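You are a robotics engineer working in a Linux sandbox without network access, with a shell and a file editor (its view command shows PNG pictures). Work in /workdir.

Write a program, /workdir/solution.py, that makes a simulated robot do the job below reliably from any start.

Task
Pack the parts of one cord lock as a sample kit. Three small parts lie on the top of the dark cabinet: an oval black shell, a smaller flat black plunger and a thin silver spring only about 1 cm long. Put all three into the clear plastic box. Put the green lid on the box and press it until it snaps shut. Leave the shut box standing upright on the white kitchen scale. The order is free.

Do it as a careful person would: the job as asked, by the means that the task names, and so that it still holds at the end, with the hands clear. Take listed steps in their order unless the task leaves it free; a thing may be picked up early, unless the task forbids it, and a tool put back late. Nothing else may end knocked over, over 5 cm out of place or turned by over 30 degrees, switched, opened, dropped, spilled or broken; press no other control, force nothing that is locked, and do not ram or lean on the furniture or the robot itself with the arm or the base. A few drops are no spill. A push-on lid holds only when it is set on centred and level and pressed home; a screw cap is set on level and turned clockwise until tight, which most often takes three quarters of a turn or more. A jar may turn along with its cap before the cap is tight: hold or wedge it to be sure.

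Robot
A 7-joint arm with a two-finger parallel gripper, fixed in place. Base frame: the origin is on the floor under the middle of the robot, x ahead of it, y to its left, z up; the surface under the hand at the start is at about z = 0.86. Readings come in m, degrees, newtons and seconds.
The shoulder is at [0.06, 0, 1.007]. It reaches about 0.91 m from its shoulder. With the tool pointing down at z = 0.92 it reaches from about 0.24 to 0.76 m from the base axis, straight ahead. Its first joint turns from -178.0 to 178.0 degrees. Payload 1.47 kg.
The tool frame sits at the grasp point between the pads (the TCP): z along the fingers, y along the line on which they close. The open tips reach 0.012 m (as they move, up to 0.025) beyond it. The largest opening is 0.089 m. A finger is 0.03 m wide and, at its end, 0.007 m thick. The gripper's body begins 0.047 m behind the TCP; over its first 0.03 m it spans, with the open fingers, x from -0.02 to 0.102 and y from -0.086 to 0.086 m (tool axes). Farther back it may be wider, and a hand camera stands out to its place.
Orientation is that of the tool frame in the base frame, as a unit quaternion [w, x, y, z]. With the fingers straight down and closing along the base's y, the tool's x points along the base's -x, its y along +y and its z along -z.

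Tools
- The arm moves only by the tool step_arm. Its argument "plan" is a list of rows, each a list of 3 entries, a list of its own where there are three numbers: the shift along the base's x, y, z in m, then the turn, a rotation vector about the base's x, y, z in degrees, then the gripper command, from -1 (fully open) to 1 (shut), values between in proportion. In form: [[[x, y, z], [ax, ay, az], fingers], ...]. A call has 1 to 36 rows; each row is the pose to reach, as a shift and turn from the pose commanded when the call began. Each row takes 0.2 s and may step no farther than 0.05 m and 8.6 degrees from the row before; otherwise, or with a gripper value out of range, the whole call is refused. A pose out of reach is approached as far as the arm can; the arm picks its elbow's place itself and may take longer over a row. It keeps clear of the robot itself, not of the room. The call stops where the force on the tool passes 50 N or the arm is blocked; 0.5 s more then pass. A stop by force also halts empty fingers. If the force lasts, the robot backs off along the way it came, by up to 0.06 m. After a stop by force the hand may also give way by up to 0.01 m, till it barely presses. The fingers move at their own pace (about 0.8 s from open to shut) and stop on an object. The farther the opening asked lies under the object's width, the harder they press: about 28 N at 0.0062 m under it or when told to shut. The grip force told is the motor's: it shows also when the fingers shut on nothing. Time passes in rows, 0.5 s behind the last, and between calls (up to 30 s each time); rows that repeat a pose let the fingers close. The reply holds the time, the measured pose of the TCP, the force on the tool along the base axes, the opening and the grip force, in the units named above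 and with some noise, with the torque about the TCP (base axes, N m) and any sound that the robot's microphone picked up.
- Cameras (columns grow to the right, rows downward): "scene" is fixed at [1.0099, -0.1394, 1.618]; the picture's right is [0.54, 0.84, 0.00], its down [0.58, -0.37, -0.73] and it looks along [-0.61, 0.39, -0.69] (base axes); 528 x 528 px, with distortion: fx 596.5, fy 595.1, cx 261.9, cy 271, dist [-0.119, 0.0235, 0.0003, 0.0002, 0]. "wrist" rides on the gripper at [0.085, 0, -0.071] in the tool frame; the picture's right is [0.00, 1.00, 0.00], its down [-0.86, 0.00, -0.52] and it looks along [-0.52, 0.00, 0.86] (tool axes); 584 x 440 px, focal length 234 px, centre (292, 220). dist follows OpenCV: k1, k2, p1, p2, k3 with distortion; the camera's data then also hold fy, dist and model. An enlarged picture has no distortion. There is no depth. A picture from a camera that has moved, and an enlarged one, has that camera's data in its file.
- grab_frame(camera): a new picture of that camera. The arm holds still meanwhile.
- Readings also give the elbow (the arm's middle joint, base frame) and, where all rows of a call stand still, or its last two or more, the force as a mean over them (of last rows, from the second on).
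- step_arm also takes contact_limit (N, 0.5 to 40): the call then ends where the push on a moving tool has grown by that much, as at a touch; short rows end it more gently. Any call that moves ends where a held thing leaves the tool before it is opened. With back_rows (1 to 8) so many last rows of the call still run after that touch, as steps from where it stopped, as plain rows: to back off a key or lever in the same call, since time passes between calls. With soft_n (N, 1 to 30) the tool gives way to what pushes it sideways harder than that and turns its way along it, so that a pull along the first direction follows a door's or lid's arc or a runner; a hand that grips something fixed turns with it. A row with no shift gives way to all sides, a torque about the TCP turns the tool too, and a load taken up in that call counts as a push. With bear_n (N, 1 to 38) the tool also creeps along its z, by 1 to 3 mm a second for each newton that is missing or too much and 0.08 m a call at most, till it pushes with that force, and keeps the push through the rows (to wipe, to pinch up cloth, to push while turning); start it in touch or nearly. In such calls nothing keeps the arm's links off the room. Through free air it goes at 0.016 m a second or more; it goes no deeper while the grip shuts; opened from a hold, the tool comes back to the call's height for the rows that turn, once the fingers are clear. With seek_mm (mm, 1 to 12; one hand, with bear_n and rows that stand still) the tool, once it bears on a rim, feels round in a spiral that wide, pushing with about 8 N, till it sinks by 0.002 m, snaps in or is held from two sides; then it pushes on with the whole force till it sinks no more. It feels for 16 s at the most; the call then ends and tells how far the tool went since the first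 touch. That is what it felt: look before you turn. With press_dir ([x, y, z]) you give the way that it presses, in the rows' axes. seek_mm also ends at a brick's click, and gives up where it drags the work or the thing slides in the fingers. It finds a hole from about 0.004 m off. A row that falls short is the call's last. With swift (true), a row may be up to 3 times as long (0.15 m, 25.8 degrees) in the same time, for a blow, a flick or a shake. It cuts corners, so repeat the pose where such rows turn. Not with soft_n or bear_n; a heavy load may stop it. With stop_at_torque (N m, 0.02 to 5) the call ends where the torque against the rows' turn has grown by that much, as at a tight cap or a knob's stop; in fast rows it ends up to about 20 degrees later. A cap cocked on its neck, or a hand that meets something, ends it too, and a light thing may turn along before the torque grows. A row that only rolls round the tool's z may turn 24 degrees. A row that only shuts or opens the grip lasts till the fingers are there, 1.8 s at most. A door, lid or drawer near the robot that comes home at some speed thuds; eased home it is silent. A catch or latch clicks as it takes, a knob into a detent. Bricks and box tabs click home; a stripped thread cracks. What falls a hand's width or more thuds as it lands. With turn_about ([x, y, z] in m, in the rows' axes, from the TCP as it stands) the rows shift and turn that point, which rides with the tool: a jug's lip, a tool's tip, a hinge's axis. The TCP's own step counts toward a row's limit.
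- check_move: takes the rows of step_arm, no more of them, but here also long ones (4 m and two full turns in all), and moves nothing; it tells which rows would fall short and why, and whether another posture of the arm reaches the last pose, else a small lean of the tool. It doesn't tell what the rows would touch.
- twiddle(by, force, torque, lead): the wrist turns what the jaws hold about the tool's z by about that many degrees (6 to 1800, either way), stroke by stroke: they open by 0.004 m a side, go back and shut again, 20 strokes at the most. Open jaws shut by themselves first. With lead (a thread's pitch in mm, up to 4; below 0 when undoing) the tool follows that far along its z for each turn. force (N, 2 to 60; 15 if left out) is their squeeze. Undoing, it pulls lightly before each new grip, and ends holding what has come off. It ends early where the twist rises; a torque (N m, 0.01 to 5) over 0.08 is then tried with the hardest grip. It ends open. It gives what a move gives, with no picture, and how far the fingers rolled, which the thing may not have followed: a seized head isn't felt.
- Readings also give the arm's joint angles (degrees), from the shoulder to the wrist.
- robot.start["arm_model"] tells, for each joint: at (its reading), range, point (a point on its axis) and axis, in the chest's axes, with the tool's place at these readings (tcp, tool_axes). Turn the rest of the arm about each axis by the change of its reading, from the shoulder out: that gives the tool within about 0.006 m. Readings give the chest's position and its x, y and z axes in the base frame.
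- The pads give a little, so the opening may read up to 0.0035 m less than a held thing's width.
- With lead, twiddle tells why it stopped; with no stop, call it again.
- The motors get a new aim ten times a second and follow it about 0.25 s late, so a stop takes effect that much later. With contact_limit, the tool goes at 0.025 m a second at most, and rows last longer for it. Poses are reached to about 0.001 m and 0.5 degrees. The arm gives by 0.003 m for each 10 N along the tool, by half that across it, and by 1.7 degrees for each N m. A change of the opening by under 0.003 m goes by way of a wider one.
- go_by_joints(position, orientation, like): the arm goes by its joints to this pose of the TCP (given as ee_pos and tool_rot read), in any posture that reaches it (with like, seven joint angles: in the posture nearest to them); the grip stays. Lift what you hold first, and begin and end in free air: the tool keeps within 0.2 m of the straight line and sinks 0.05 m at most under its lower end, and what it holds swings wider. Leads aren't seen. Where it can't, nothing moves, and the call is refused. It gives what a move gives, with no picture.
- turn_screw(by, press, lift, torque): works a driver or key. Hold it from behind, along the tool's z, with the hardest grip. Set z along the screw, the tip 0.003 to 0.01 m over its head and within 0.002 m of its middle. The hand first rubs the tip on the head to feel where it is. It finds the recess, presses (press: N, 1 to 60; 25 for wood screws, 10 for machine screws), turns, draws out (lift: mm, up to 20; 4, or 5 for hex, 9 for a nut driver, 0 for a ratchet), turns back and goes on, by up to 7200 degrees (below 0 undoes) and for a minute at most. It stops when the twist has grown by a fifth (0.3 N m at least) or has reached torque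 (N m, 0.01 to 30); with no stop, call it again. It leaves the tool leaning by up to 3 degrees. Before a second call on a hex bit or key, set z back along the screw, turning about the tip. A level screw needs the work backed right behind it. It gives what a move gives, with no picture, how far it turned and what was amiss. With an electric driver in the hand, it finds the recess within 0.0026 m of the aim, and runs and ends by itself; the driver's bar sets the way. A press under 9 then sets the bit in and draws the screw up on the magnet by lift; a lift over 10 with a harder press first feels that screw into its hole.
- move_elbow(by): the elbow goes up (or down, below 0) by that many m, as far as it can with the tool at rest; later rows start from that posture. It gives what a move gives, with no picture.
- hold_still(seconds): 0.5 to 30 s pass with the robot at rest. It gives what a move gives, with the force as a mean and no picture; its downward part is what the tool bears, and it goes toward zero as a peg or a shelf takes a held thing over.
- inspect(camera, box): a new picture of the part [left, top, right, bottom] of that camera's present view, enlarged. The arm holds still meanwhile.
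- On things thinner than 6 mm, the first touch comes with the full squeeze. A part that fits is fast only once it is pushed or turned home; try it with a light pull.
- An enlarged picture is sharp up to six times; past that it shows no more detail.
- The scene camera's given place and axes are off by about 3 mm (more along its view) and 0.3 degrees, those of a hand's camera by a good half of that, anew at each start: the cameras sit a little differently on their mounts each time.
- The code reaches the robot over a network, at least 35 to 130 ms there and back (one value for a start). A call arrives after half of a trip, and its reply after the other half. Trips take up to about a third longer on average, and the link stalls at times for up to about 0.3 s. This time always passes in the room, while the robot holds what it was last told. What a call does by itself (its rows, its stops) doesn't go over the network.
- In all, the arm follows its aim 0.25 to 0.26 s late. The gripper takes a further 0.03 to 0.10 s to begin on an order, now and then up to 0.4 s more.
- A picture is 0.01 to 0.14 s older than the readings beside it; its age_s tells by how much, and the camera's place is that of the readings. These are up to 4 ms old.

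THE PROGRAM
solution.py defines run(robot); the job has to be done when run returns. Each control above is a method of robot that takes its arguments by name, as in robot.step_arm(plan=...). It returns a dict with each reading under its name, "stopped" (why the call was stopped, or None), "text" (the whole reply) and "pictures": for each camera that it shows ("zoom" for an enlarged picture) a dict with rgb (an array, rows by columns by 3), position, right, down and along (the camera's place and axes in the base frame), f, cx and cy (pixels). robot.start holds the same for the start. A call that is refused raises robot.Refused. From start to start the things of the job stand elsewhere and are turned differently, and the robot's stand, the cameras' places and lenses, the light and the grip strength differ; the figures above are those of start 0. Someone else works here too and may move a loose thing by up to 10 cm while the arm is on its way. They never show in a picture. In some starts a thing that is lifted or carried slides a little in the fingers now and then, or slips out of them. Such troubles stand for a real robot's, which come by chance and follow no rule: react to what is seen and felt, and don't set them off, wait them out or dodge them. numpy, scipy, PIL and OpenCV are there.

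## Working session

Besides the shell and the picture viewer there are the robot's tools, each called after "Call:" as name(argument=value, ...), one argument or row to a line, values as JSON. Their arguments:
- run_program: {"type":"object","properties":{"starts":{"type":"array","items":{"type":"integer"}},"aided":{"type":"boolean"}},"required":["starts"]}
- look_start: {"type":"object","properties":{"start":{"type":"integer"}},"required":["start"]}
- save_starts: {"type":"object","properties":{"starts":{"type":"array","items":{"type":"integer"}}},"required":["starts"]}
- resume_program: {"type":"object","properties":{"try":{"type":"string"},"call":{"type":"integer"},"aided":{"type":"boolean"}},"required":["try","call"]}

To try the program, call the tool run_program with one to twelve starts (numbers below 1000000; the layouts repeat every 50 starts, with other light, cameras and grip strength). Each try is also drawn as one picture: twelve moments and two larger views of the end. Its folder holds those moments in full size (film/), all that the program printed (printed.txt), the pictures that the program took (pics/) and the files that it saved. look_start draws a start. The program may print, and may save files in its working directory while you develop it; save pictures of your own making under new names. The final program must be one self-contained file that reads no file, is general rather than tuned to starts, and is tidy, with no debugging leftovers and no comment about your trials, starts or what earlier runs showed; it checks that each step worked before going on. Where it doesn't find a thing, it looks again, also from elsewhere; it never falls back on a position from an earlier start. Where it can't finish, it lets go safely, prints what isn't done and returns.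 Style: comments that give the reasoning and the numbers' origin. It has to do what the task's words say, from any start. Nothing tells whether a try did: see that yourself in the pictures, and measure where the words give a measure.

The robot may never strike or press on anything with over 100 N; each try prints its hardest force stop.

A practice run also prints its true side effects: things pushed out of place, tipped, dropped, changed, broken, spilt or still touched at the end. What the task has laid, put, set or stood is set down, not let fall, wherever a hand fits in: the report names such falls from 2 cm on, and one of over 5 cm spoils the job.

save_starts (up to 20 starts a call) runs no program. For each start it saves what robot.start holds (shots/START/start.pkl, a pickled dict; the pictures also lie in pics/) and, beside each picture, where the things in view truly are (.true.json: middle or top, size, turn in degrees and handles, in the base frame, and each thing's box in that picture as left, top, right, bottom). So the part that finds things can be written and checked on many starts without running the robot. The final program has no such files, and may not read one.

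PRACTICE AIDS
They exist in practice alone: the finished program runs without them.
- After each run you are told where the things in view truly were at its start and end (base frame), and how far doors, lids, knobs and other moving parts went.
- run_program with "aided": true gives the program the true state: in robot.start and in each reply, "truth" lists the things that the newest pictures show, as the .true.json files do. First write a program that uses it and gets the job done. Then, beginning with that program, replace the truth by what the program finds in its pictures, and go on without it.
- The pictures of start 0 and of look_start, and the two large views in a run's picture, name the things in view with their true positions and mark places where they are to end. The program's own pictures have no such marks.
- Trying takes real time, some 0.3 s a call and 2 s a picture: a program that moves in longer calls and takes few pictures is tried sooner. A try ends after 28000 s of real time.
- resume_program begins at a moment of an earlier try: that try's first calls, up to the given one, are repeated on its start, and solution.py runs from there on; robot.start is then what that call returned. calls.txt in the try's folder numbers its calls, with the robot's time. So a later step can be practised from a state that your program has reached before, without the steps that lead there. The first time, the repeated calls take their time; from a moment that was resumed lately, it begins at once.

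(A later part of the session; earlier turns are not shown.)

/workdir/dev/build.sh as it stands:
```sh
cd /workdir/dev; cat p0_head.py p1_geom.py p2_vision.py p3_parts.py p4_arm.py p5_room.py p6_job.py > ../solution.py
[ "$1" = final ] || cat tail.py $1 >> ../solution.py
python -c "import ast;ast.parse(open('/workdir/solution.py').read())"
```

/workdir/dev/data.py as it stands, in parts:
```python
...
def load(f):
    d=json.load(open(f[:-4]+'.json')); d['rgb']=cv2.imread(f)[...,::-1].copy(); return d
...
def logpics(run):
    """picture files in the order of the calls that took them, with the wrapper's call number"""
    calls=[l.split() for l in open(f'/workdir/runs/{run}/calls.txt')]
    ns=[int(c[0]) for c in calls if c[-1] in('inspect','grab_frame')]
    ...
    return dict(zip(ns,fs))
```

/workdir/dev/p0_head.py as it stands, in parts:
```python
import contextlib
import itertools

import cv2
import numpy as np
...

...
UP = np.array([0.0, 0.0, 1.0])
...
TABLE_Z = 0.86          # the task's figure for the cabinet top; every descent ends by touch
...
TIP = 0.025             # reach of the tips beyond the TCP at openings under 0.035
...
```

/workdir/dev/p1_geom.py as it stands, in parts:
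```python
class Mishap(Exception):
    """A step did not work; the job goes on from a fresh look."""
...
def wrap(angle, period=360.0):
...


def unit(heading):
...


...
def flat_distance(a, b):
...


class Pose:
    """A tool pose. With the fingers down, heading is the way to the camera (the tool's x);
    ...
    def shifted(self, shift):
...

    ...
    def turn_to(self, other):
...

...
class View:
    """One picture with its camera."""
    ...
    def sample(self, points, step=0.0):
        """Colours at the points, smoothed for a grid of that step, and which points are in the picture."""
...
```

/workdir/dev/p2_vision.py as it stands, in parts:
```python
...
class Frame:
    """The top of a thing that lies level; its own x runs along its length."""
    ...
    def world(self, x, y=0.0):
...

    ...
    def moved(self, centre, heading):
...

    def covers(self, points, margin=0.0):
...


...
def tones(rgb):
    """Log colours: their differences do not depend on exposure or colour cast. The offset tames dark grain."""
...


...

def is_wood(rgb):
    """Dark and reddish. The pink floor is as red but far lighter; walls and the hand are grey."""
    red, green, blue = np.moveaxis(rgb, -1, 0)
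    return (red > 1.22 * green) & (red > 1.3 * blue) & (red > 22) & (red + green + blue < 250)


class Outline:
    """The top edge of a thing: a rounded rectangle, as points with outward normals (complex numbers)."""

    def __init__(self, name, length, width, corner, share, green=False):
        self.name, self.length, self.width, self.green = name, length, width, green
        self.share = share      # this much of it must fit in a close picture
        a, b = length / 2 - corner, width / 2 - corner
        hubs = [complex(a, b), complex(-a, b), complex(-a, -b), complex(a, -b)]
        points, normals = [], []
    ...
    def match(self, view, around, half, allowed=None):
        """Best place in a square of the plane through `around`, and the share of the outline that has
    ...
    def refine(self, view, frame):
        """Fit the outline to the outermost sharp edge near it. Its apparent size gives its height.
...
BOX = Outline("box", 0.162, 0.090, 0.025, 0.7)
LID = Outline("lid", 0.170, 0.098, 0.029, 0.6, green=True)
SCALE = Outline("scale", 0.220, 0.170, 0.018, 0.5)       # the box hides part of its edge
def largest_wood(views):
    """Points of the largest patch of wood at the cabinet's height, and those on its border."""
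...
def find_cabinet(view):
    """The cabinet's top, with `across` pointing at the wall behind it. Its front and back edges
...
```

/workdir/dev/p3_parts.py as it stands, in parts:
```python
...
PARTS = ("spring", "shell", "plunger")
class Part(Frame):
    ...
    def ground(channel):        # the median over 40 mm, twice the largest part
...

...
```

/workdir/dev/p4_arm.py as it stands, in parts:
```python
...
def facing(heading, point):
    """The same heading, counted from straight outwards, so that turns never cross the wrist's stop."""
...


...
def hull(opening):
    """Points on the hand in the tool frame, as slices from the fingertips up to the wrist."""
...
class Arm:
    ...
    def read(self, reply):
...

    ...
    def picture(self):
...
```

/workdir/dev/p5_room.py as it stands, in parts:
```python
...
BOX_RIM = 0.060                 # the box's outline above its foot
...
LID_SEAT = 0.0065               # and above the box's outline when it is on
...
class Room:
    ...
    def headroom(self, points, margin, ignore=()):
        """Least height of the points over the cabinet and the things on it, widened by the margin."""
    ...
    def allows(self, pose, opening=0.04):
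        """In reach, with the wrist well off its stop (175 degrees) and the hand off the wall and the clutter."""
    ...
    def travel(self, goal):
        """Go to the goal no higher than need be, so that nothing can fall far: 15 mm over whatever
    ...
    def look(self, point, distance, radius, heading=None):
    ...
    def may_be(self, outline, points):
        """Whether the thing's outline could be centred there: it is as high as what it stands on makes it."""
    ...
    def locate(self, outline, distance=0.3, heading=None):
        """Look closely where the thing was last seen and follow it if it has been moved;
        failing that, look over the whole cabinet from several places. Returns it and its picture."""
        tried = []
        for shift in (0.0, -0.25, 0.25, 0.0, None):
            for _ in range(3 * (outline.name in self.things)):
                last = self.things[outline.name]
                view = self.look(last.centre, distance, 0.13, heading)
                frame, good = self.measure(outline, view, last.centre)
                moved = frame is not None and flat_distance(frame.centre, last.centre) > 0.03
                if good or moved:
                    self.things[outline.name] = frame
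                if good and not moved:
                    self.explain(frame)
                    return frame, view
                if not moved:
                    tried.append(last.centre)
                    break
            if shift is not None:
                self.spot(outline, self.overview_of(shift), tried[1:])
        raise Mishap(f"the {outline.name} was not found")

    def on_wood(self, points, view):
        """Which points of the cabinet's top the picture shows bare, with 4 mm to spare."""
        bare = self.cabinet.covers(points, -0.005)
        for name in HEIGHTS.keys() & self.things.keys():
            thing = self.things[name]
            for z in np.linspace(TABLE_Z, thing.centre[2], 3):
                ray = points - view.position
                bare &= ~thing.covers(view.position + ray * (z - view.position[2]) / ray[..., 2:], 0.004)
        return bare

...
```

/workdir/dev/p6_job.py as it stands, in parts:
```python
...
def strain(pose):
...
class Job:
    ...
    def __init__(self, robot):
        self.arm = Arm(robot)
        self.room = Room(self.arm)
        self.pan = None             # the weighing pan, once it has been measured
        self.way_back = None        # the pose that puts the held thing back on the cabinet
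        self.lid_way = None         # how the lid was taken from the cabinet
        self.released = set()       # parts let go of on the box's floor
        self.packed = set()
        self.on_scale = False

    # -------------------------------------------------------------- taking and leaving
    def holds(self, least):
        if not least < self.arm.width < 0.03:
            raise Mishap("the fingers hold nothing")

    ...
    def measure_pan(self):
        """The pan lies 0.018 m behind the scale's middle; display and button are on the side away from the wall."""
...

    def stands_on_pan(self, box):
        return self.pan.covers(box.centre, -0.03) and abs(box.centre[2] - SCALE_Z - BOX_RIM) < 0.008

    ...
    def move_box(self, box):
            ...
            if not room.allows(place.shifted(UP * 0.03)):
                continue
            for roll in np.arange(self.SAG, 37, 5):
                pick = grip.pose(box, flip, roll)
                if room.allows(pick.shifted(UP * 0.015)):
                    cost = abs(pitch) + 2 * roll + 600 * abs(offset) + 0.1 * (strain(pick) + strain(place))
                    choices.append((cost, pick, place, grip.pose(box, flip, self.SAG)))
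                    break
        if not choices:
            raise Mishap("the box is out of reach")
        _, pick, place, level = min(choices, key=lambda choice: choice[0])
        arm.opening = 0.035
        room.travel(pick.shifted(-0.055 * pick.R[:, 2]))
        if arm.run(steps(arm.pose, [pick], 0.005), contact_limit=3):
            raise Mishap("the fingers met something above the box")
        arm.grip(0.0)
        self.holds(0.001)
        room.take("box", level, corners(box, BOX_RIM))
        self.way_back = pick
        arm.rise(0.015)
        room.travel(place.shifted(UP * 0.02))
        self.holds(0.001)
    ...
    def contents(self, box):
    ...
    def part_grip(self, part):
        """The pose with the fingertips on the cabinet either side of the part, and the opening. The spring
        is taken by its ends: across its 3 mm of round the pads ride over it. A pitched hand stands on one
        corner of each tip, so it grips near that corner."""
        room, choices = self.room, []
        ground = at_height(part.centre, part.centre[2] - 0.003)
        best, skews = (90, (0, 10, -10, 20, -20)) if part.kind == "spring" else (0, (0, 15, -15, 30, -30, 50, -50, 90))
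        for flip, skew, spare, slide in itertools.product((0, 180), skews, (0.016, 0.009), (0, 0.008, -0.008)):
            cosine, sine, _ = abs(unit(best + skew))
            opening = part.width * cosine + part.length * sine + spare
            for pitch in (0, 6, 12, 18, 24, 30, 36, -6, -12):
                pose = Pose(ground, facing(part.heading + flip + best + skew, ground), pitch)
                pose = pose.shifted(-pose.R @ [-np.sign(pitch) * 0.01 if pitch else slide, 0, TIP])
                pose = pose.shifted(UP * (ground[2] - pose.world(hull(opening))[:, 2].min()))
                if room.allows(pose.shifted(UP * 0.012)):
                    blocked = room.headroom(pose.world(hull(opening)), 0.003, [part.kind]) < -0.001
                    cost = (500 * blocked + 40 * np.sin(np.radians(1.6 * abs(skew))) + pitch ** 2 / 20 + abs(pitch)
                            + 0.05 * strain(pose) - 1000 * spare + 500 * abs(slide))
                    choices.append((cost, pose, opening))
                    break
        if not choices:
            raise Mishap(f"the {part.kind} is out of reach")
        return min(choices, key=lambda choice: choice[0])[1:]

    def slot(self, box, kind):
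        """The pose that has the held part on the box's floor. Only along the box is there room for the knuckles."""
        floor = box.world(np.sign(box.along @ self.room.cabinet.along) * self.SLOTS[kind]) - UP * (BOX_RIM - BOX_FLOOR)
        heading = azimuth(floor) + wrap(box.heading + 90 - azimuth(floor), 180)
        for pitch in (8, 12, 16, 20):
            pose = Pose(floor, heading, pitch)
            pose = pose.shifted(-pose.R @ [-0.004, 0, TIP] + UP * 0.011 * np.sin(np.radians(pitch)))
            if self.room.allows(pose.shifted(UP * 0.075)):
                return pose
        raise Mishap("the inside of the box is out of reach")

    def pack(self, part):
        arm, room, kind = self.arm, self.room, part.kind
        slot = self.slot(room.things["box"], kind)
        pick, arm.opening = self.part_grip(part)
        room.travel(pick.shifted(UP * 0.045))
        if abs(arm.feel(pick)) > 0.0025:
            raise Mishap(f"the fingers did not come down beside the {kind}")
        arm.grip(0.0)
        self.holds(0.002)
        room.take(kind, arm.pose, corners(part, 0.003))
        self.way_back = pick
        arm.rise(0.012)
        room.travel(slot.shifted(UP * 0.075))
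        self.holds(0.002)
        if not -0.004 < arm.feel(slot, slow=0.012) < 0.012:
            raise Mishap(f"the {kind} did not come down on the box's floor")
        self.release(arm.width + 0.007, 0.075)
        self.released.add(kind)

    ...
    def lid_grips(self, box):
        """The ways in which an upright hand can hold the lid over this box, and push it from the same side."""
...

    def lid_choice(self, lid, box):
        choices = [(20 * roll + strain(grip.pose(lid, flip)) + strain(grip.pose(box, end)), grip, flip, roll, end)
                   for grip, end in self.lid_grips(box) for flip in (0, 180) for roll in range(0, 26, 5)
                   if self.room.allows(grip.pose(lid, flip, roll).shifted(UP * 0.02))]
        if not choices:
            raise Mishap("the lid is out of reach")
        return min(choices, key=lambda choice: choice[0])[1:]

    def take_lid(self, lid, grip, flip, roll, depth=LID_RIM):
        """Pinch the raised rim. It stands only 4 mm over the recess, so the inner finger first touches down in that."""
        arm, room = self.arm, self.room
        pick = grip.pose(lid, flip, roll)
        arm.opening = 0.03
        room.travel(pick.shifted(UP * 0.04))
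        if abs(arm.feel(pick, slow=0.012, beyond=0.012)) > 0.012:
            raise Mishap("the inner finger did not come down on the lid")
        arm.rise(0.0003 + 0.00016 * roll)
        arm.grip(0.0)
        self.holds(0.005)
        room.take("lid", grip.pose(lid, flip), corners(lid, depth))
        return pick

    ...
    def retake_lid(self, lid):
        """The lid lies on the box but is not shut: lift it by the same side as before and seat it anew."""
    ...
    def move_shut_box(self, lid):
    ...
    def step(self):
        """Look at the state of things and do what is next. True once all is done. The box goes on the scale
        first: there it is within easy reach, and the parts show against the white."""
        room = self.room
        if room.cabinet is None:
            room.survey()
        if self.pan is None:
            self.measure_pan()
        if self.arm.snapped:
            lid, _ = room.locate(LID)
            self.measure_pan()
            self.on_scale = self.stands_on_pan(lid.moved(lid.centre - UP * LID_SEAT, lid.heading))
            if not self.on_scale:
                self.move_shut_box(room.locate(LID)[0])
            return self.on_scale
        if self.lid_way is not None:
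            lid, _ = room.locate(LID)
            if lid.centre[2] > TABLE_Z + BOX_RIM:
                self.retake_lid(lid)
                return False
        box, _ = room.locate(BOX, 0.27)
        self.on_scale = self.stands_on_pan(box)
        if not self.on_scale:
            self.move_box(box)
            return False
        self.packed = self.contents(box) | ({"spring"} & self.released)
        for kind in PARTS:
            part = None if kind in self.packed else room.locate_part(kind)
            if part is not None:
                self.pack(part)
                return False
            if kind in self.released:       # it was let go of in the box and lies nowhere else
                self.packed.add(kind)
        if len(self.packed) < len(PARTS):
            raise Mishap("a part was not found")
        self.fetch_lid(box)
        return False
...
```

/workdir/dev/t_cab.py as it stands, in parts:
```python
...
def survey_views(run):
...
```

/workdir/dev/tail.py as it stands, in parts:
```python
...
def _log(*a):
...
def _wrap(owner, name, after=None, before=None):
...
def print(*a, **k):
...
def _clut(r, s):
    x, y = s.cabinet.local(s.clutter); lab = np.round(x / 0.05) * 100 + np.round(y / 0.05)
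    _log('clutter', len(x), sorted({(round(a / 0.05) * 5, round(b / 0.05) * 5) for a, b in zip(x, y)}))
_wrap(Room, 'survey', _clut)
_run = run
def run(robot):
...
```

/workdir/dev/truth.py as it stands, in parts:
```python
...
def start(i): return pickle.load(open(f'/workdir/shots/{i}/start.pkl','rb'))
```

View /workdir/dev/m.png

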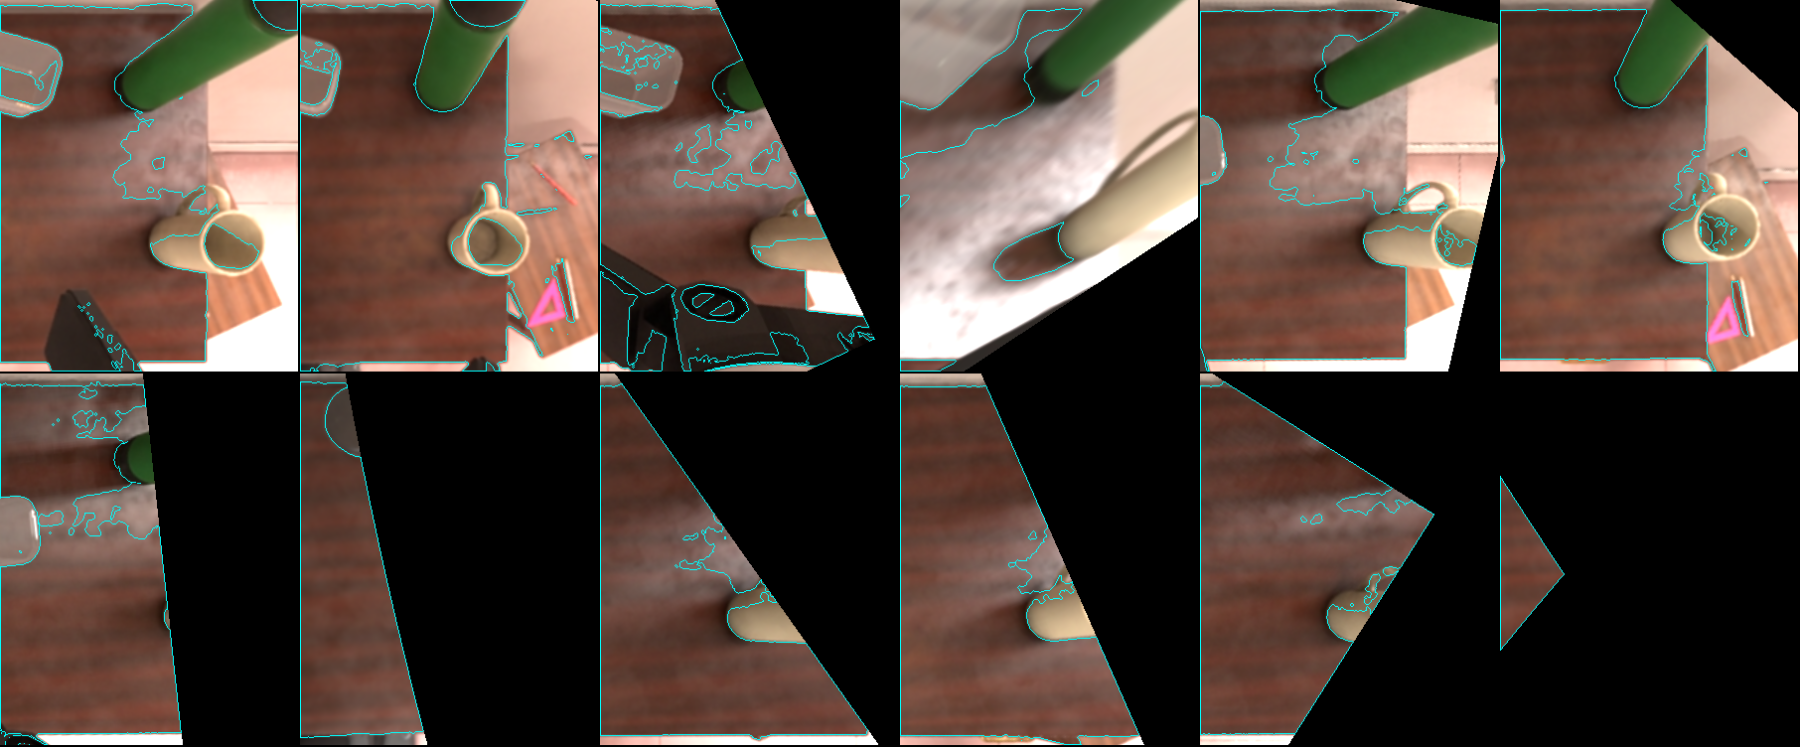

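```bash
cd /workdir/dev && cat > t_hue.py <<'EOF'
from t_cab import *
import pickle
def hue(rgb):
    t=tones(rgb); return (t[...,1]-t[...,2])/(t[...,0]-t[...,2])
o=[]
for f in sorted(glob.glob('/workdir/shots/*/start.pkl')):
    s=pickle.load(open(f,'rb'))
    for k,p in s['pictures'].items():
        v=View(p); pts,_=largest_wood([v])
        if len(pts)<2000: continue
        rgb,_=v.sample(pts[:30000][None],0.005); h=hue(rgb[0][is_wood(rgb[0])]); o.append(np.percentile(h,[2,50,98]))
o=np.array(o); print(len(o),o.min(0).round(2),np.median(o,0).round(2),o.max(0).round(2))
for run,c in (('028_start5',(0.42,-0.06)),('028_start0',(0.42,-0.08))):
    vs,sc=survey_views(run); cab=find_cabinet(vs[0])
    x, y = np.meshgrid(np.arange(-0.015, 0.015, 0.003), np.arange(-0.01, 0.01, 0.003))
    for v in vs:
        rgb,seen=v.sample(cab.world(x+c[0],y+c[1]),0.005); r2,_=v.sample(cab.world(x+0.1,y-0.15),0.005)
        if seen.all(): print(run,np.percentile(hue(rgb),[10,50,90]).round(2),rgb.mean((0,1)).round(),'wood',np.median(hue(r2)).round(2),r2.mean((0,1)).round())
EOF
python t_hue.py 2>&1 | tail
```

```text
80 [0.12 0.24 0.31] [0.24 0.31 0.38] [0.33 0.36 0.45]
028_start5 [0.5  0.51 0.53] [95. 72. 53.] wood 0.38 [69. 51. 34.]
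028_start5 [0.51 0.53 0.55] [97. 77. 58.] wood 0.36 [40. 21. 13.]
028_start5 [0.5  0.52 0.54] [78. 59. 43.] wood 0.3 [32. 24. 21.]
028_start0 [0.56 0.58 0.59] [105.  89.  71.] wood 2.23 [59. 78. 44.]
028_start0 [0.57 0.58 0.59] [122. 104.  83.] wood 2.38 [54. 70. 40.]
```

```bash
cd /workdir/dev && cat > ed.py <<'EOF'
def sub(f,a,b):
    f='/workdir/dev/'+f
    s=open(f).read(); assert s.count(a)==1,(f,a,s.count(a)); open(f,'w').write(s.replace(a,b))
def between(f,a,b,new):
    f='/workdir/dev/'+f
    s=open(f).read(); i=s.index(a); j=s.index(b,i) if b else len(s); open(f,'w').write(s[:i]+new+s[j:])
EOF
python - <<'EOF'
from ed import *
between('p2_vision.py','def is_wood','class Outline','''def is_wood(rgb):
    """Dark and reddish. The pink floor is as red but far lighter, walls are grey, beige in shade is yellower."""
    red, green, blue = np.moveaxis(rgb, -1, 0)
    steps_down = -np.diff(tones(rgb))       # red to green, green to blue
    return ((red > 1.22 * green) & (red > 1.3 * blue) & (red > 22) & (red + green + blue < 250)
            & (steps_down[..., 0] > 1.1 * steps_down[..., 1]))


''')
sub('p5_room.py','''    def on_wood(self''','''    def check_unmoved(self, outline, view):
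        """Things can be moved while the arm is on its way, so they are checked at the last moment.
        The hand or the box hides up to half of the outline then."""
        last = self.things[outline.name]
        if outline.refine(view, last)[0] < 0.5:
            score, frame = outline.match(view, last.centre, 0.11, lambda points: self.may_be(outline, points))
            if score > 0.4 and (flat_distance(frame.centre, last.centre) > 0.012
                                or abs(wrap(frame.heading - last.heading, 180)) > 8):
                self.things[outline.name] = frame
                raise Mishap(f"the {outline.name} has been moved")

    def on_wood(self''')
sub('p6_job.py','''        self.released = set() ''','''        self.tried = []             # all grips so far
        self.released = set() ''')
sub('p6_job.py','''    def holds(self, least):''','''    def cheapest(self, name, choices):
        """Choices are (cost, grip pose, ...). A grip much like an earlier one costs more, so that a second try differs."""
        if not choices:
            raise Mishap(f"the {name} is out of reach")

        def cost(choice):
            return choice[0] + 25 * sum(flat_distance(old.p, choice[1].p) < 0.015
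                                        and np.linalg.norm(old.turn_to(choice[1])) < 20 for old in self.tried)

        return min(choices, key=cost)[1:]

    def holds(self, least):''')
sub('p6_job.py','''        if not choices:
            raise Mishap("the box is out of reach")
        _, pick, place, level = min(choices, key=lambda choice: choice[0])
        arm.opening = 0.035
        room.travel(pick.shifted(-0.055 * pick.R[:, 2]))
''','''        pick, place, level = self.cheapest("box", choices)
        arm.opening = 0.035
        room.travel(pick.shifted(-0.055 * pick.R[:, 2]))
        room.check_unmoved(BOX, arm.picture())
        self.tried.append(pick)
''')
between('p6_job.py','''        for flip, skew, spare, slide in''','    def slot','''        leans = [(0, slide) for slide in (0, 0.006, -0.006, 0.01, -0.01)]
        leans += [(pitch, -0.01 * np.sign(pitch)) for pitch in (6, 12, 18, 24, 30, 36, -6, -12)]
        for flip, skew, spare, (pitch, slide) in itertools.product((0, 180), skews, (0.016, 0.009), leans):
            cosine, sine, _ = abs(unit(best + skew))
            opening = part.width * cosine + part.length * sine + spare
            pose = Pose(ground, facing(part.heading + flip + best + skew, ground), pitch)
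            pose = pose.shifted(-pose.R @ [slide, 0, TIP])
            pose = pose.shifted(UP * (ground[2] - pose.world(hull(opening))[:, 2].min()))
            if room.allows(pose.shifted(UP * 0.012)):
                tight = sum(room.headroom(pose.world(hull(opening)), margin, [part.kind]) < -0.001
                            for margin in (0.007, 0.003, 0.0, -0.005, -0.015))
                cost = (20 * tight ** 2 + 40 * np.sin(np.radians(1.6 * abs(skew))) + pitch ** 2 / 20 + abs(pitch)
                        + 0.05 * strain(pose) - 1000 * spare + 500 * abs(slide))
                choices.append((cost, pose, opening))
        return self.cheapest(part.kind, choices)

''')
sub('p6_job.py','''        room.travel(pick.shifted(UP * 0.045))
''','''        room.travel(pick.shifted(UP * 0.045))
        self.tried.append(pick)
''')
between('p6_job.py','''    def lid_choice''','    def take_lid','''    def lid_choice(self, lid, box):
        choices = []
        for (grip, end), flip, roll in itertools.product(self.lid_grips(box), (0, 180), range(0, 26, 5)):
            pick = grip.pose(lid, flip, roll)
            if self.room.allows(pick.shifted(UP * 0.02)):
                cost = 4 * roll + 0.2 * (strain(pick) + strain(grip.pose(box, end)))
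                choices.append((cost, pick, grip, flip, roll, end))
        return self.cheapest("lid", choices)[1:]

''')
sub('p6_job.py','''        room.travel(pick.shifted(UP * 0.04))
''','''        room.travel(pick.shifted(UP * 0.04))
        room.check_unmoved(LID, arm.picture())
        self.tried.append(pick)
''')
between('p6_job.py','''        if self.pan is None:
            self.measure_pan()
        if self.arm.snapped''','''        for kind in PARTS:
            part = None''','''        if self.pan is None:
            self.measure_pan()
        if self.arm.snapped:
            lid, view = room.locate(LID)
            self.check_scale(view)
            self.on_scale = self.stands_on_pan(lid.moved(lid.centre - UP * LID_SEAT, lid.heading))
            if not self.on_scale:
                self.move_shut_box(lid)
            return self.on_scale
        if self.lid_way is not None:
            lid, _ = room.locate(LID)
            if lid.centre[2] > TABLE_Z + BOX_RIM:
                self.retake_lid(lid)
                return False
        box, view = room.locate(BOX, 0.27)
        if self.pan.covers(box.centre, 0.03):
            self.check_scale(view)
        self.on_scale = self.stands_on_pan(box)
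        if not self.on_scale:
            self.move_box(box)
            return False
        self.packed = self.contents(box)
''')
sub('p6_job.py','''    def stands_on_pan''','''    def check_scale(self, view):
        pan, self.pan = self.pan, None      # it is measured anew if the check fails
        self.room.check_unmoved(SCALE, view)
        self.pan = pan

    def stands_on_pan''')
sub('p5_room.py','view = self.look(last.centre, distance, 0.13, heading)','view = self.look(last.centre, distance, outline.length / 2 + 0.05, heading)')
sub('tail.py',"_wrap(Room, 'survey', _clut)","_wrap(Room, 'survey', _clut)\n_wrap(Room, 'check_unmoved', before=lambda s, o, v: _log('  CHECK', o.name))")
sub('tail.py',"_log('clutter', len(x),","_log('clutter', round(s.cabinet.length, 2), len(x),")
EOF
python t_cab2.py 028 | tr '\n' ';'; cat > t_sc2.py <<'EOF'
from t_in import *
for d in sorted(glob.glob('/workdir/runs/028_start*')):
    run=os.path.basename(d); L=logpics(run); sc=None; done=set(); out=[]
    for l in open(d+'/log.txt'):
        m=re.search(r'refine (\w+) ([\d.]+) \(([-\d.]+),([-\d.]+),([\d.]+)\) h([-\d.]+)',l)
        if not m: continue
        n=int(l[1:4]); c=np.array([float(m.group(i)) for i in (3,4,5)])
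        if m.group(1)=='scale' and sc is None:
            v=View(load(L[n])); r=c-v.position; sc=Frame(v.position+r*(0.878-v.position[2])/r[2],float(m.group(6)),0.22,0.17)
        elif m.group(1)!='scale' and sc is not None and float(m.group(2))>0.8 and sc.covers(c) and n not in done and len(done)<9:
            done.add(n); v=View(load(L[n])); s,f=SCALE.match(v,sc.centre,0.11)
            out.append(f'{m.group(1)[0]} {SCALE.refine(v,sc)[0]:.2f}/{s:.2f}@{flat_distance(f.centre,sc.centre)*1000:.0f}')
    print(run[4:],*out,sep='  ')
EOF
python t_sc2.py
```

```text
028_start0 0.92 0.925 3 505;028_start1 0.69 0.92 3 174;028_start12 0.88 0.915 3 517;028_start3 0.913 0.915 3 583;028_start5 0.919 0.925 3 497;028_start6 0.865 0.855 3 689;028_start8 0.92 0.91 3 489;028_start9 1.09 0.96 3 245;start0  b 0.78/0.98@2  b 0.79/0.99@2  b 0.80/0.98@2  b 1.00/0.99@2  b 0.99/0.98@3  l 0.68/0.47@8  l 0.71/0.72@4
start1  b 0.81/0.98@4  b 0.82/0.98@4  b 0.81/0.98@4  b 0.82/0.98@4  b 1.00/0.98@3  l 0.37/0.35@0  l 0.68/0.67@3
start12  b 0.93/0.88@0  b 0.92/0.87@0  b 0.93/0.87@0  b 0.94/0.88@0
start3  b 0.81/0.98@2  b 0.77/0.98@2  b 0.80/0.98@2  b 0.80/0.98@2  b 1.00/0.98@6  l 0.55/0.55@6  l 0.60/0.68@2
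start5  b 0.69/0.98@4  b 0.68/0.98@4  b 0.70/0.99@4  b 0.71/0.99@4  b 0.73/0.99@4  b 0.69/0.98@3  b 0.71/0.98@4  b 0.69/0.99@4  b 0.74/0.98@6
start6  b 0.79/0.97@3  b 0.80/0.96@3  b 0.76/0.96@3  b 0.76/0.96@3  b 0.99/0.96@2  l 0.45/0.36@5  l 0.58/0.63@3  l 0.62/0.63@3  l 0.64/0.63@5
start8  b 0.77/0.97@0  b 0.60/0.97@0  b 0.79/0.97@0  b 0.83/0.98@0  b 0.64/0.97@5  l 0.52/0.40@6  l 0.64/0.66@4
start9  b 0.64/0.97@4  b 0.65/0.97@4  b 0.64/0.97@4  b 0.64/0.97@4  b 0.67/0.97@4  b 0.66/0.97@4  b 0.69/0.97@4  b 0.68/0.97@4  b 0.70/0.97@4
```

```bash
cd /workdir/dev && bash build.sh
```

```text
(no output)
```

Call:
run_program(
  starts=[5,9,12,2,4,7,10,11,13,14,15,16],
  aided=true,
)

```text
start 5: the program ran to its end; ended at 261 s after 134 calls; force stops 0; side effects: none; picture: runs/029_start5/film.png
truly, at the start (base frame, m): cord lock shell middle [0.108, 0.481, 0.863], turned -97.0 degrees; spare lidded box middle [0.626, 0.412, 0.89], turned -61.0 degrees; cord lock plunger middle [0.261, 0.527, 0.862], turned -73.0 degrees; kitchen scale pan top [0.322, 0.679, 0.878], turned -45.0 degrees; lid middle [0.323, 0.242, 0.878], turned 45.0 degrees
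truly, at the end (base frame, m): cord lock shell middle [0.287, 0.686, 0.885], turned -130.0 degrees; spare lidded box middle [0.302, 0.666, 0.908], turned -45.0 degrees; cord lock plunger middle [0.318, 0.648, 0.884], turned 114.0 degrees; small spring middle [0.302, 0.671, 0.883], turned 45.0 degrees; kitchen scale pan top [0.322, 0.679, 0.878], turned -45.0 degrees; kitchen scale tare button middle [0.287, 0.567, 0.879], slid to -0.0 (shut 0.0, open 0.002); kitchen scale middle [0.309, 0.667, 0.869], turned -45.0 degrees; left cabinet drawer middle [0.148, 0.535, 0.735], slid to 0.0 (shut 0.0, open 0.32); lid middle [0.323, 0.242, 0.878], turned 45.0 degrees; middle cabinet drawer middle [0.355, 0.327, 0.735], slid to 0.0 (shut 0.0, open 0.32)
truly, parts that move: kitchen scale tare button slides from 0 (shut) to 2 (open) mm: -0 at the start, -0 to -0 on the way, -0 at the end; left cabinet drawer slides from 0 (shut) to 320 (open) mm: 0 at the start, 0 to 0 on the way, 0 at the end; middle cabinet drawer slides from 0 (shut) to 320 (open) mm: 0 at the start, 0 to 0 on the way, 0 at the end; right cabinet drawer slides from 0 (shut) to 320 (open) mm: 0 at the start, 0 to 0 on the way, 0 at the end
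Not done: the lid is not shut.

start 9: the program ran to its end; ended at 1032 s after 594 calls; force stops 0; side effects: none; picture: runs/029_start9/film.png
truly, at the start (base frame, m): cord lock shell middle [0.465, 0.236, 0.863], turned 61.0 degrees; spare lidded box middle [0.502, 0.464, 0.89], turned -178.0 degrees; kitchen scale pan top [0.269, 0.508, 0.878], turned 0.0 degrees; kitchen scale tare button middle [0.324, 0.404, 0.879], slid to -0.0 (shut 0.0, open 0.002); kitchen scale middle [0.269, 0.49, 0.869], turned 0.0 degrees; lid middle [0.579, 0.2, 0.878], turned 90.0 degrees
truly, at the end (base frame, m): spare lidded box middle [0.275, 0.488, 0.908], turned -177.0 degrees; lid middle [0.579, 0.2, 0.878], turned 90.0 degrees; mug middle [0.949, 0.318, 0.907], turned 90.0 degrees; middle cabinet drawer middle [0.67, 0.282, 0.735], slid to 0.0 (shut 0.0, open 0.32)
truly, parts that move: kitchen scale tare button slides from 0 (shut) to 2 (open) mm: -0 at the start, -0 to -0 on the way, -0 at the end; left cabinet drawer slides from 0 (shut) to 320 (open) mm: 0 at the start, 0 to 0 on the way, 0 at the end; middle cabinet drawer slides from 0 (shut) to 320 (open) mm: 0 at the start, 0 to 0 on the way, 0 at the end; right cabinet drawer slides from 0 (shut) to 320 (open) mm: 0 at the start, 0 to 0 on the way, 0 at the end
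Not done: the plunger is not in the box; the lid is not shut.

start 12: the program ran to its end; ended at 562 s after 337 calls; force stops 0; side effects: none; picture: runs/029_start12/film.png
truly, at the start (base frame, m): cord lock shell middle [0.492, 0.132, 0.863], turned -116.0 degrees; spare lidded box middle [0.736, 0.076, 0.89], turned 99.0 degrees; cord lock plunger middle [0.443, 0.318, 0.862], turned 69.0 degrees; kitchen scale pan top [0.658, 0.429, 0.878], turned -90.0 degrees; lid middle [0.35, 0.119, 0.878], turned 0.0 degrees; mug middle [0.468, -0.251, 0.907], turned 0.0 degrees; flask cup middle [0.68, -0.33, 1.092], turned 0.0 degrees
truly, at the end (base frame, m): cord lock shell middle [0.625, 0.447, 0.885], turned -165.0 degrees; spare lidded box middle [0.629, 0.42, 0.908], turned 102.0 degrees; cord lock plunger middle [0.635, 0.398, 0.884], turned 13.0 degrees; kitchen scale pan top [0.658, 0.429, 0.878], turned -90.0 degrees; lid middle [0.35, 0.119, 0.878], turned 0.0 degrees; mug middle [0.468, -0.251, 0.907], turned 0.0 degrees; middle cabinet drawer middle [0.432, 0.03, 0.735], slid to 0.0 (shut 0.0, open 0.32)
truly, parts that move: kitchen scale tare button slides from 0 (shut) to 2 (open) mm: -0 at the start, -0 to -0 on the way, -0 at the end; left cabinet drawer slides from 0 (shut) to 320 (open) mm: 0 at the start, 0 to 0 on the way, 0 at the end; middle cabinet drawer slides from 0 (shut) to 320 (open) mm: 0 at the start, 0 to 0 on the way, 0 at the end; right cabinet drawer slides from 0 (shut) to 320 (open) mm: 0 at the start, 0 to 0 on the way, 0 at the end
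Not done: the lid is not shut.

start 2: the program ran to its end; ended at 375 s after 197 calls; force stops 0; side effects: none; picture: runs/029_start2/film.png
truly, at the start (base frame, m): cord lock shell middle [0.509, -0.535, 0.863], turned -139.0 degrees; spare lidded box middle [0.505, -0.7, 0.89], turned 53.0 degrees; cord lock plunger middle [0.328, -0.303, 0.862], turned -61.0 degrees; kitchen scale pan top [0.608, -0.346, 0.878], turned -90.0 degrees
truly, at the end (base frame, m): cord lock shell middle [0.603, -0.328, 0.885], turned -7.0 degrees; spare lidded box middle [0.589, -0.352, 0.908], turned 90.0 degrees; cord lock plunger middle [0.594, -0.377, 0.884], turned 0.0 degrees; small spring middle [0.583, -0.352, 0.883], turned 179.0 degrees; kitchen scale pan top [0.608, -0.346, 0.878], turned -90.0 degrees; kitchen scale middle [0.59, -0.346, 0.869], turned -90.0 degrees; lid middle [0.497, -0.392, 0.888], turned 92.0 degrees; left cabinet drawer middle [0.382, -0.326, 0.735], slid to 0.0 (shut 0.0, open 0.32)
truly, parts that move: kitchen scale tare button slides from 0 (shut) to 2 (open) mm: -0 at the start, -0 to -0 on the way, -0 at the end; left cabinet drawer slides from 0 (shut) to 320 (open) mm: 0 at the start, 0 to 0 on the way, 0 at the end; middle cabinet drawer slides from 0 (shut) to 320 (open) mm: 0 at the start, 0 to 0 on the way, 0 at the end; right cabinet drawer slides from 0 (shut) to 320 (open) mm: 0 at the start, 0 to 0 on the way, 0 at the end
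Not done: the lid is not shut; the box is not on the scale.

start 4: the program ran to its end; ended at 858 s after 522 calls; force stops 0; side effects: none; picture: runs/029_start4/film.png
truly, at the start (base frame, m): cord lock shell middle [0.765, 0.264, 0.863], turned 152.0 degrees; spare lidded box middle [0.573, 0.622, 0.89], turned 51.0 degrees; cord lock plunger middle [0.475, 0.275, 0.862], turned -81.0 degrees; kitchen scale pan top [0.371, 0.558, 0.878], turned 0.0 degrees; kitchen scale middle [0.371, 0.54, 0.869], turned 0.0 degrees; kitchen scale tare button middle [0.426, 0.454, 0.879], slid to -0.0 (shut 0.0, open 0.002)
truly, at the end (base frame, m): cord lock shell middle [0.765, 0.264, 0.863], turned 152.0 degrees; spare lidded box middle [0.373, 0.538, 0.908], turned -4.0 degrees; cord lock plunger middle [0.397, 0.54, 0.884], turned -94.0 degrees; kitchen scale pan top [0.371, 0.558, 0.878], turned 0.0 degrees; kitchen scale middle [0.371, 0.54, 0.869], turned 0.0 degrees; kitchen scale tare button middle [0.426, 0.454, 0.879], slid to -0.0 (shut 0.0, open 0.002)
truly, parts that move: kitchen scale tare button slides from 0 (shut) to 2 (open) mm: -0 at the start, -0 to -0 on the way, -0 at the end; left cabinet drawer slides from 0 (shut) to 320 (open) mm: 0 at the start, 0 to 0 on the way, 0 at the end; middle cabinet drawer slides from 0 (shut) to 320 (open) mm: 0 at the start, 0 to 0 on the way, 0 at the end
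Not done: the shell is not in the box; the lid is not shut.

start 7: the program ran to its end; ended at 271 s after 118 calls; force stops 0; side effects: none; picture: runs/029_start7/film.png
truly, at the start (base frame, m): cord lock shell middle [0.346, 0.122, 0.863], turned -53.0 degrees; spare lidded box middle [0.695, -0.122, 0.89], turned 72.0 degrees; cord lock plunger middle [0.438, 0.073, 0.862], turned -126.0 degrees; kitchen scale pan top [0.658, 0.207, 0.878], turned -90.0 degrees; lid middle [0.35, -0.103, 0.878], turned 0.0 degrees; flask cup middle [0.68, -0.43, 1.092], turned 0.0 degrees; kitchen scale tare button middle [0.554, 0.152, 0.879], slid to -0.0 (shut 0.0, open 0.002); vacuum flask middle [0.68, -0.43, 0.986], turned 0.0 degrees; middle cabinet drawer middle [0.432, -0.07, 0.735], slid to 0.0 (shut 0.0, open 0.32); mug middle [0.468, -0.473, 0.907], turned 0.0 degrees
truly, at the end (base frame, m): cord lock shell middle [0.65, 0.231, 0.885], turned 1.0 degrees; spare lidded box middle [0.644, 0.206, 0.908], turned 91.0 degrees; lid middle [0.644, 0.206, 0.937], turned -89.0 degrees; kitchen scale tare button middle [0.554, 0.152, 0.879], slid to -0.0 (shut 0.0, open 0.002); kitchen scale middle [0.64, 0.207, 0.869], turned -90.0 degrees; left cabinet drawer middle [0.432, 0.224, 0.735], slid to 0.0 (shut 0.0, open 0.32)
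truly, parts that move: kitchen scale tare button slides from 0 (shut) to 2 (open) mm: -0 at the start, -0 to -0 on the way, -0 at the end; middle cabinet drawer slides from 0 (shut) to 320 (open) mm: 0 at the start, 0 to 0 on the way, 0 at the end; left cabinet drawer slides from 0 (shut) to 320 (open) mm: 0 at the start, 0 to 0 on the way, 0 at the end; right cabinet drawer slides from 0 (shut) to 320 (open) mm: 0 at the start, 0 to 0 on the way, 0 at the end
Done: the three parts are in the shut box, which stands on the scale.

start 10: the program ran to its end; ended at 237 s after 110 calls; force stops 0; side effects: none; picture: runs/029_start10/film.png
truly, at the start (base frame, m): cord lock shell middle [0.512, 0.255, 0.863], turned -58.0 degrees; spare lidded box middle [0.582, 0.571, 0.89], turned 112.0 degrees; cord lock plunger middle [0.385, 0.244, 0.862], turned 165.0 degrees; kitchen scale pan top [0.288, 0.508, 0.878], turned 0.0 degrees; lid middle [0.598, 0.2, 0.878], turned 90.0 degrees; kitchen scale tare button middle [0.343, 0.404, 0.879], slid to -0.0 (shut 0.0, open 0.002)
truly, at the end (base frame, m): cord lock shell middle [0.267, 0.48, 0.885], turned -90.0 degrees; spare lidded box middle [0.292, 0.487, 0.908], turned -180.0 degrees; cord lock plunger middle [0.317, 0.49, 0.884], turned -89.0 degrees; lid middle [0.292, 0.487, 0.939], turned 0.0 degrees; kitchen scale tare button middle [0.343, 0.404, 0.879], slid to -0.0 (shut 0.0, open 0.002); kitchen scale middle [0.288, 0.49, 0.869], turned 0.0 degrees
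truly, parts that move: kitchen scale tare button slides from 0 (shut) to 2 (open) mm: -0 at the start, -0 to -0 on the way, -0 at the end; middle cabinet drawer slides from 0 (shut) to 320 (open) mm: 0 at the start, 0 to 0 on the way, 0 at the end; left cabinet drawer slides from 0 (shut) to 320 (open) mm: 0 at the start, 0 to 0 on the way, 0 at the end
Done: the three parts are in the shut box, which stands on the scale.

start 11: the program ran to its end; ended at 226 s after 104 calls; force stops 0; side effects: none; picture: runs/029_start11/film.png
truly, at the start (base frame, m): cord lock shell middle [0.424, 0.228, 0.863], turned -43.0 degrees; spare lidded box middle [0.5, 0.492, 0.89], turned -75.0 degrees; cord lock plunger middle [0.422, 0.394, 0.862], turned -27.0 degrees; kitchen scale pan top [0.325, 0.558, 0.878], turned 0.0 degrees; kitchen scale tare button middle [0.38, 0.454, 0.879], slid to -0.0 (shut 0.0, open 0.002)
truly, at the end (base frame, m): spare lidded box middle [0.324, 0.538, 0.908], turned -180.0 degrees; lid middle [0.324, 0.538, 0.937], turned 0.0 degrees; kitchen scale tare button middle [0.38, 0.454, 0.879], slid to -0.0 (shut 0.0, open 0.002); kitchen scale middle [0.325, 0.54, 0.869], turned 0.0 degrees
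truly, parts that move: kitchen scale tare button slides from 0 (shut) to 2 (open) mm: -0 at the start, -0 to -0 on the way, -0 at the end; left cabinet drawer slides from 0 (shut) to 320 (open) mm: 0 at the start, 0 to 0 on the way, 0 at the end; middle cabinet drawer slides from 0 (shut) to 320 (open) mm: 0 at the start, 0 to 0 on the way, 0 at the end
Done: the three parts are in the shut box, which stands on the scale.

start 13: the program ran to its end; ended at 229 s after 103 calls; force stops 0; side effects: none; picture: runs/029_start13/film.png
truly, at the start (base frame, m): cord lock shell middle [0.425, 0.395, 0.863], turned -112.0 degrees; spare lidded box middle [0.605, 0.382, 0.89], turned -118.0 degrees; cord lock plunger middle [0.194, 0.331, 0.862], turned 135.0 degrees; kitchen scale pan top [0.339, 0.662, 0.878], turned -45.0 degrees; kitchen scale tare button middle [0.304, 0.55, 0.879], slid to -0.0 (shut 0.0, open 0.002)
truly, at the end (base frame, m): spare lidded box middle [0.332, 0.654, 0.908], turned -45.0 degrees; lid middle [0.332, 0.654, 0.939], turned 135.0 degrees; kitchen scale tare button middle [0.304, 0.55, 0.879], slid to -0.0 (shut 0.0, open 0.002); kitchen scale middle [0.326, 0.65, 0.869], turned -45.0 degrees
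truly, parts that move: kitchen scale tare button slides from 0 (shut) to 2 (open) mm: -0 at the start, -0 to -0 on the way, -0 at the end; left cabinet drawer slides from 0 (shut) to 320 (open) mm: 0 at the start, 0 to 0 on the way, 0 at the end; middle cabinet drawer slides from 0 (shut) to 320 (open) mm: 0 at the start, 0 to 0 on the way, 0 at the end; right cabinet drawer slides from 0 (shut) to 320 (open) mm: 0 at the start, 0 to 0 on the way, 0 at the end
Done: the three parts are in the shut box, which stands on the scale.

start 14: the program ran to its end; ended at 212 s after 97 calls; force stops 0; side effects: none; picture: runs/029_start14/film.png
truly, at the start (base frame, m): cord lock shell middle [0.348, -0.297, 0.863], turned -119.0 degrees; spare lidded box middle [0.547, -0.671, 0.89], turned 151.0 degrees; cord lock plunger middle [0.282, -0.354, 0.862], turned 28.0 degrees; kitchen scale pan top [0.606, -0.32, 0.878], turned -90.0 degrees; kitchen scale tare button middle [0.502, -0.375, 0.879], slid to -0.0 (shut 0.0, open 0.002); kitchen scale middle [0.588, -0.32, 0.869], turned -90.0 degrees
truly, at the end (base frame, m): cord lock shell middle [0.597, -0.301, 0.885], turned -4.0 degrees; spare lidded box middle [0.589, -0.326, 0.908], turned -92.0 degrees; cord lock plunger middle [0.594, -0.351, 0.884], turned -1.0 degrees; kitchen scale pan top [0.606, -0.32, 0.878], turned -90.0 degrees; lid middle [0.589, -0.326, 0.937], turned 88.0 degrees; kitchen scale tare button middle [0.502, -0.375, 0.879], slid to -0.0 (shut 0.0, open 0.002); kitchen scale middle [0.588, -0.32, 0.869], turned -90.0 degrees
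truly, parts that move: kitchen scale tare button slides from 0 (shut) to 2 (open) mm: -0 at the start, -0 to -0 on the way, -0 at the end; left cabinet drawer slides from 0 (shut) to 320 (open) mm: 0 at the start, 0 to 0 on the way, 0 at the end
Done: the three parts are in the shut box, which stands on the scale.

start 15: the program ran to its end; ended at 277 s after 142 calls; force stops 0; side effects: none; picture: runs/029_start15/film.png
truly, at the start (base frame, m): cord lock shell middle [0.513, 0.243, 0.863], turned 162.0 degrees; spare lidded box middle [0.602, 0.602, 0.89], turned 177.0 degrees; cord lock plunger middle [0.428, 0.346, 0.862], turned -32.0 degrees; kitchen scale pan top [0.398, 0.608, 0.878], turned 0.0 degrees; kitchen scale tare button middle [0.453, 0.504, 0.879], slid to -0.0 (shut 0.0, open 0.002); kitchen scale middle [0.398, 0.59, 0.869], turned 0.0 degrees; lid middle [0.708, 0.3, 0.878], turned 90.0 degrees
truly, at the end (base frame, m): cord lock shell middle [0.42, 0.602, 0.885], turned -91.0 degrees; spare lidded box middle [0.397, 0.594, 0.908], turned -176.0 degrees; cord lock plunger middle [0.37, 0.6, 0.884], turned 94.0 degrees; small spring middle [0.395, 0.591, 0.883], turned -60.0 degrees; kitchen scale pan top [0.398, 0.608, 0.878], turned 0.0 degrees; kitchen scale middle [0.398, 0.59, 0.869], turned 0.0 degrees; kitchen scale tare button middle [0.453, 0.504, 0.879], slid to -0.0 (shut 0.0, open 0.002); lid middle [0.708, 0.3, 0.878], turned 90.0 degrees
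truly, parts that move: kitchen scale tare button slides from 0 (shut) to 2 (open) mm: -0 at the start, -0 to -0 on the way, -0 at the end; left cabinet drawer slides from 0 (shut) to 320 (open) mm: 0 at the start, 0 to 0 on the way, 0 at the end; middle cabinet drawer slides from 0 (shut) to 320 (open) mm: 0 at the start, 0 to 0 on the way, 0 at the end
Not done: the lid is not shut.

start 16: the program ran to its end; ended at 216 s after 94 calls; force stops 0; side effects: none; picture: runs/029_start16/film.png
truly, at the start (base frame, m): cord lock shell middle [0.387, 0.2, 0.863], turned -146.0 degrees; spare lidded box middle [0.653, 0.261, 0.89], turned -170.0 degrees; cord lock plunger middle [0.369, 0.227, 0.862], turned 12.0 degrees; kitchen scale pan top [0.432, 0.569, 0.878], turned -45.0 degrees; lid middle [0.433, 0.132, 0.878], turned 45.0 degrees
truly, at the end (base frame, m): spare lidded box middle [0.422, 0.559, 0.908], turned -45.0 degrees; lid middle [0.421, 0.559, 0.939], turned 135.0 degrees; kitchen scale tare button middle [0.397, 0.457, 0.879], slid to -0.0 (shut 0.0, open 0.002); kitchen scale middle [0.419, 0.556, 0.869], turned -45.0 degrees
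truly, parts that move: kitchen scale tare button slides from 0 (shut) to 2 (open) mm: -0 at the start, -0 to -0 on the way, -0 at the end; middle cabinet drawer slides from 0 (shut) to 320 (open) mm: 0 at the start, 0 to 0 on the way, 0 at the end; left cabinet drawer slides from 0 (shut) to 320 (open) mm: 0 at the start, 0 to 0 on the way, 0 at the end
Done: the three parts are in the shut box, which stands on the scale.
```

```bash
cd /workdir/dev; cat > sum.sh <<'EOF'
# usage: sum.sh RUNPREFIX
for d in /workdir/runs/$1_start*; do echo "== $(basename $d) $(tail -2 $d/log.txt | tr '\n' ' ' | cut -c1-40)"; grep "MISHAP\|TRUTH\|Error" $d/log.txt | sed 's/the arm stopped in//; s/MISHAP//; s/  */ /g' | awk '{k=$0; sub(/^\[[^]]*\]/,"",k); if(k!=p) print; else n++; p=k} END{if(n) print "   (+" n " repeats)"}' | cut -c1-110 | head -${2:-6}; done
EOF
bash sum.sh 029 8
```

```text
== 029_start10 [110 237.3] PRINT Done: the three parts 
[ 12 25.4] TRUTH moved spare lidded box [0.582, 0.571, 0.89] -> [0.492, 0.556, 0.89] 113.0 0
[ 13 25.4] the box has been moved
== 029_start11 [104 226.3] PRINT Done: the three parts 
[ 12 22.5] TRUTH moved spare lidded box [0.5, 0.492, 0.89] -> [0.546, 0.517, 0.89] -76.0 0
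[ 13 22.5] the box has been moved
== 029_start12 [337 562.2] PRINT Not done: the lid is n
[107 228.7] the box was not found
   (+7 repeats)
== 029_start13 [103 228.9] PRINT Done: the three parts 
== 029_start14 [ 97 212.1] PRINT Done: the three parts 
== 029_start15 [142 276.6] PRINT Not done: the lid is n
[ 18 31.7] the box did not come down on the scale
[ 31 58.9] row 7: the held thing left the tool
[ 31 58.9] the fingers hold nothing
[ 45 84.2] the box did not come down on the scale
[ 73 141.6] the fingers hold nothing
[122 253.0] the lid is out of reach
   (+4 repeats)
== 029_start16 [ 94 216.0] PRINT Done: the three parts 
== 029_start2 [197 375.0] PRINT Not done: the lid is n
[ 35 73.2] row 7: the held thing left the tool
[ 35 73.2] the fingers hold nothing
[103 223.2] row 19: the held thing left the tool
[103 223.2] the fingers hold nothing
[127 260.4] the box has been moved
[137 277.6] the fingers hold nothing
[145 292.0] the box has been moved
   (+5 repeats)
== 029_start4 [522 857.6] PRINT Not done: the shell is
[128 233.6] a part was not found
   (+8 repeats)
== 029_start5 [134 261.1] PRINT Not done: the lid is n
[ 90 207.7] the lid is out of reach
   (+7 repeats)
== 029_start7 [118 270.7] PRINT Done: the three parts 
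[ 87 201.1] the fingers hold nothing
== 029_start9 [594 1031.8] PRINT Not done: the plunger
[110 211.9] a part was not found
   (+8 repeats)
```

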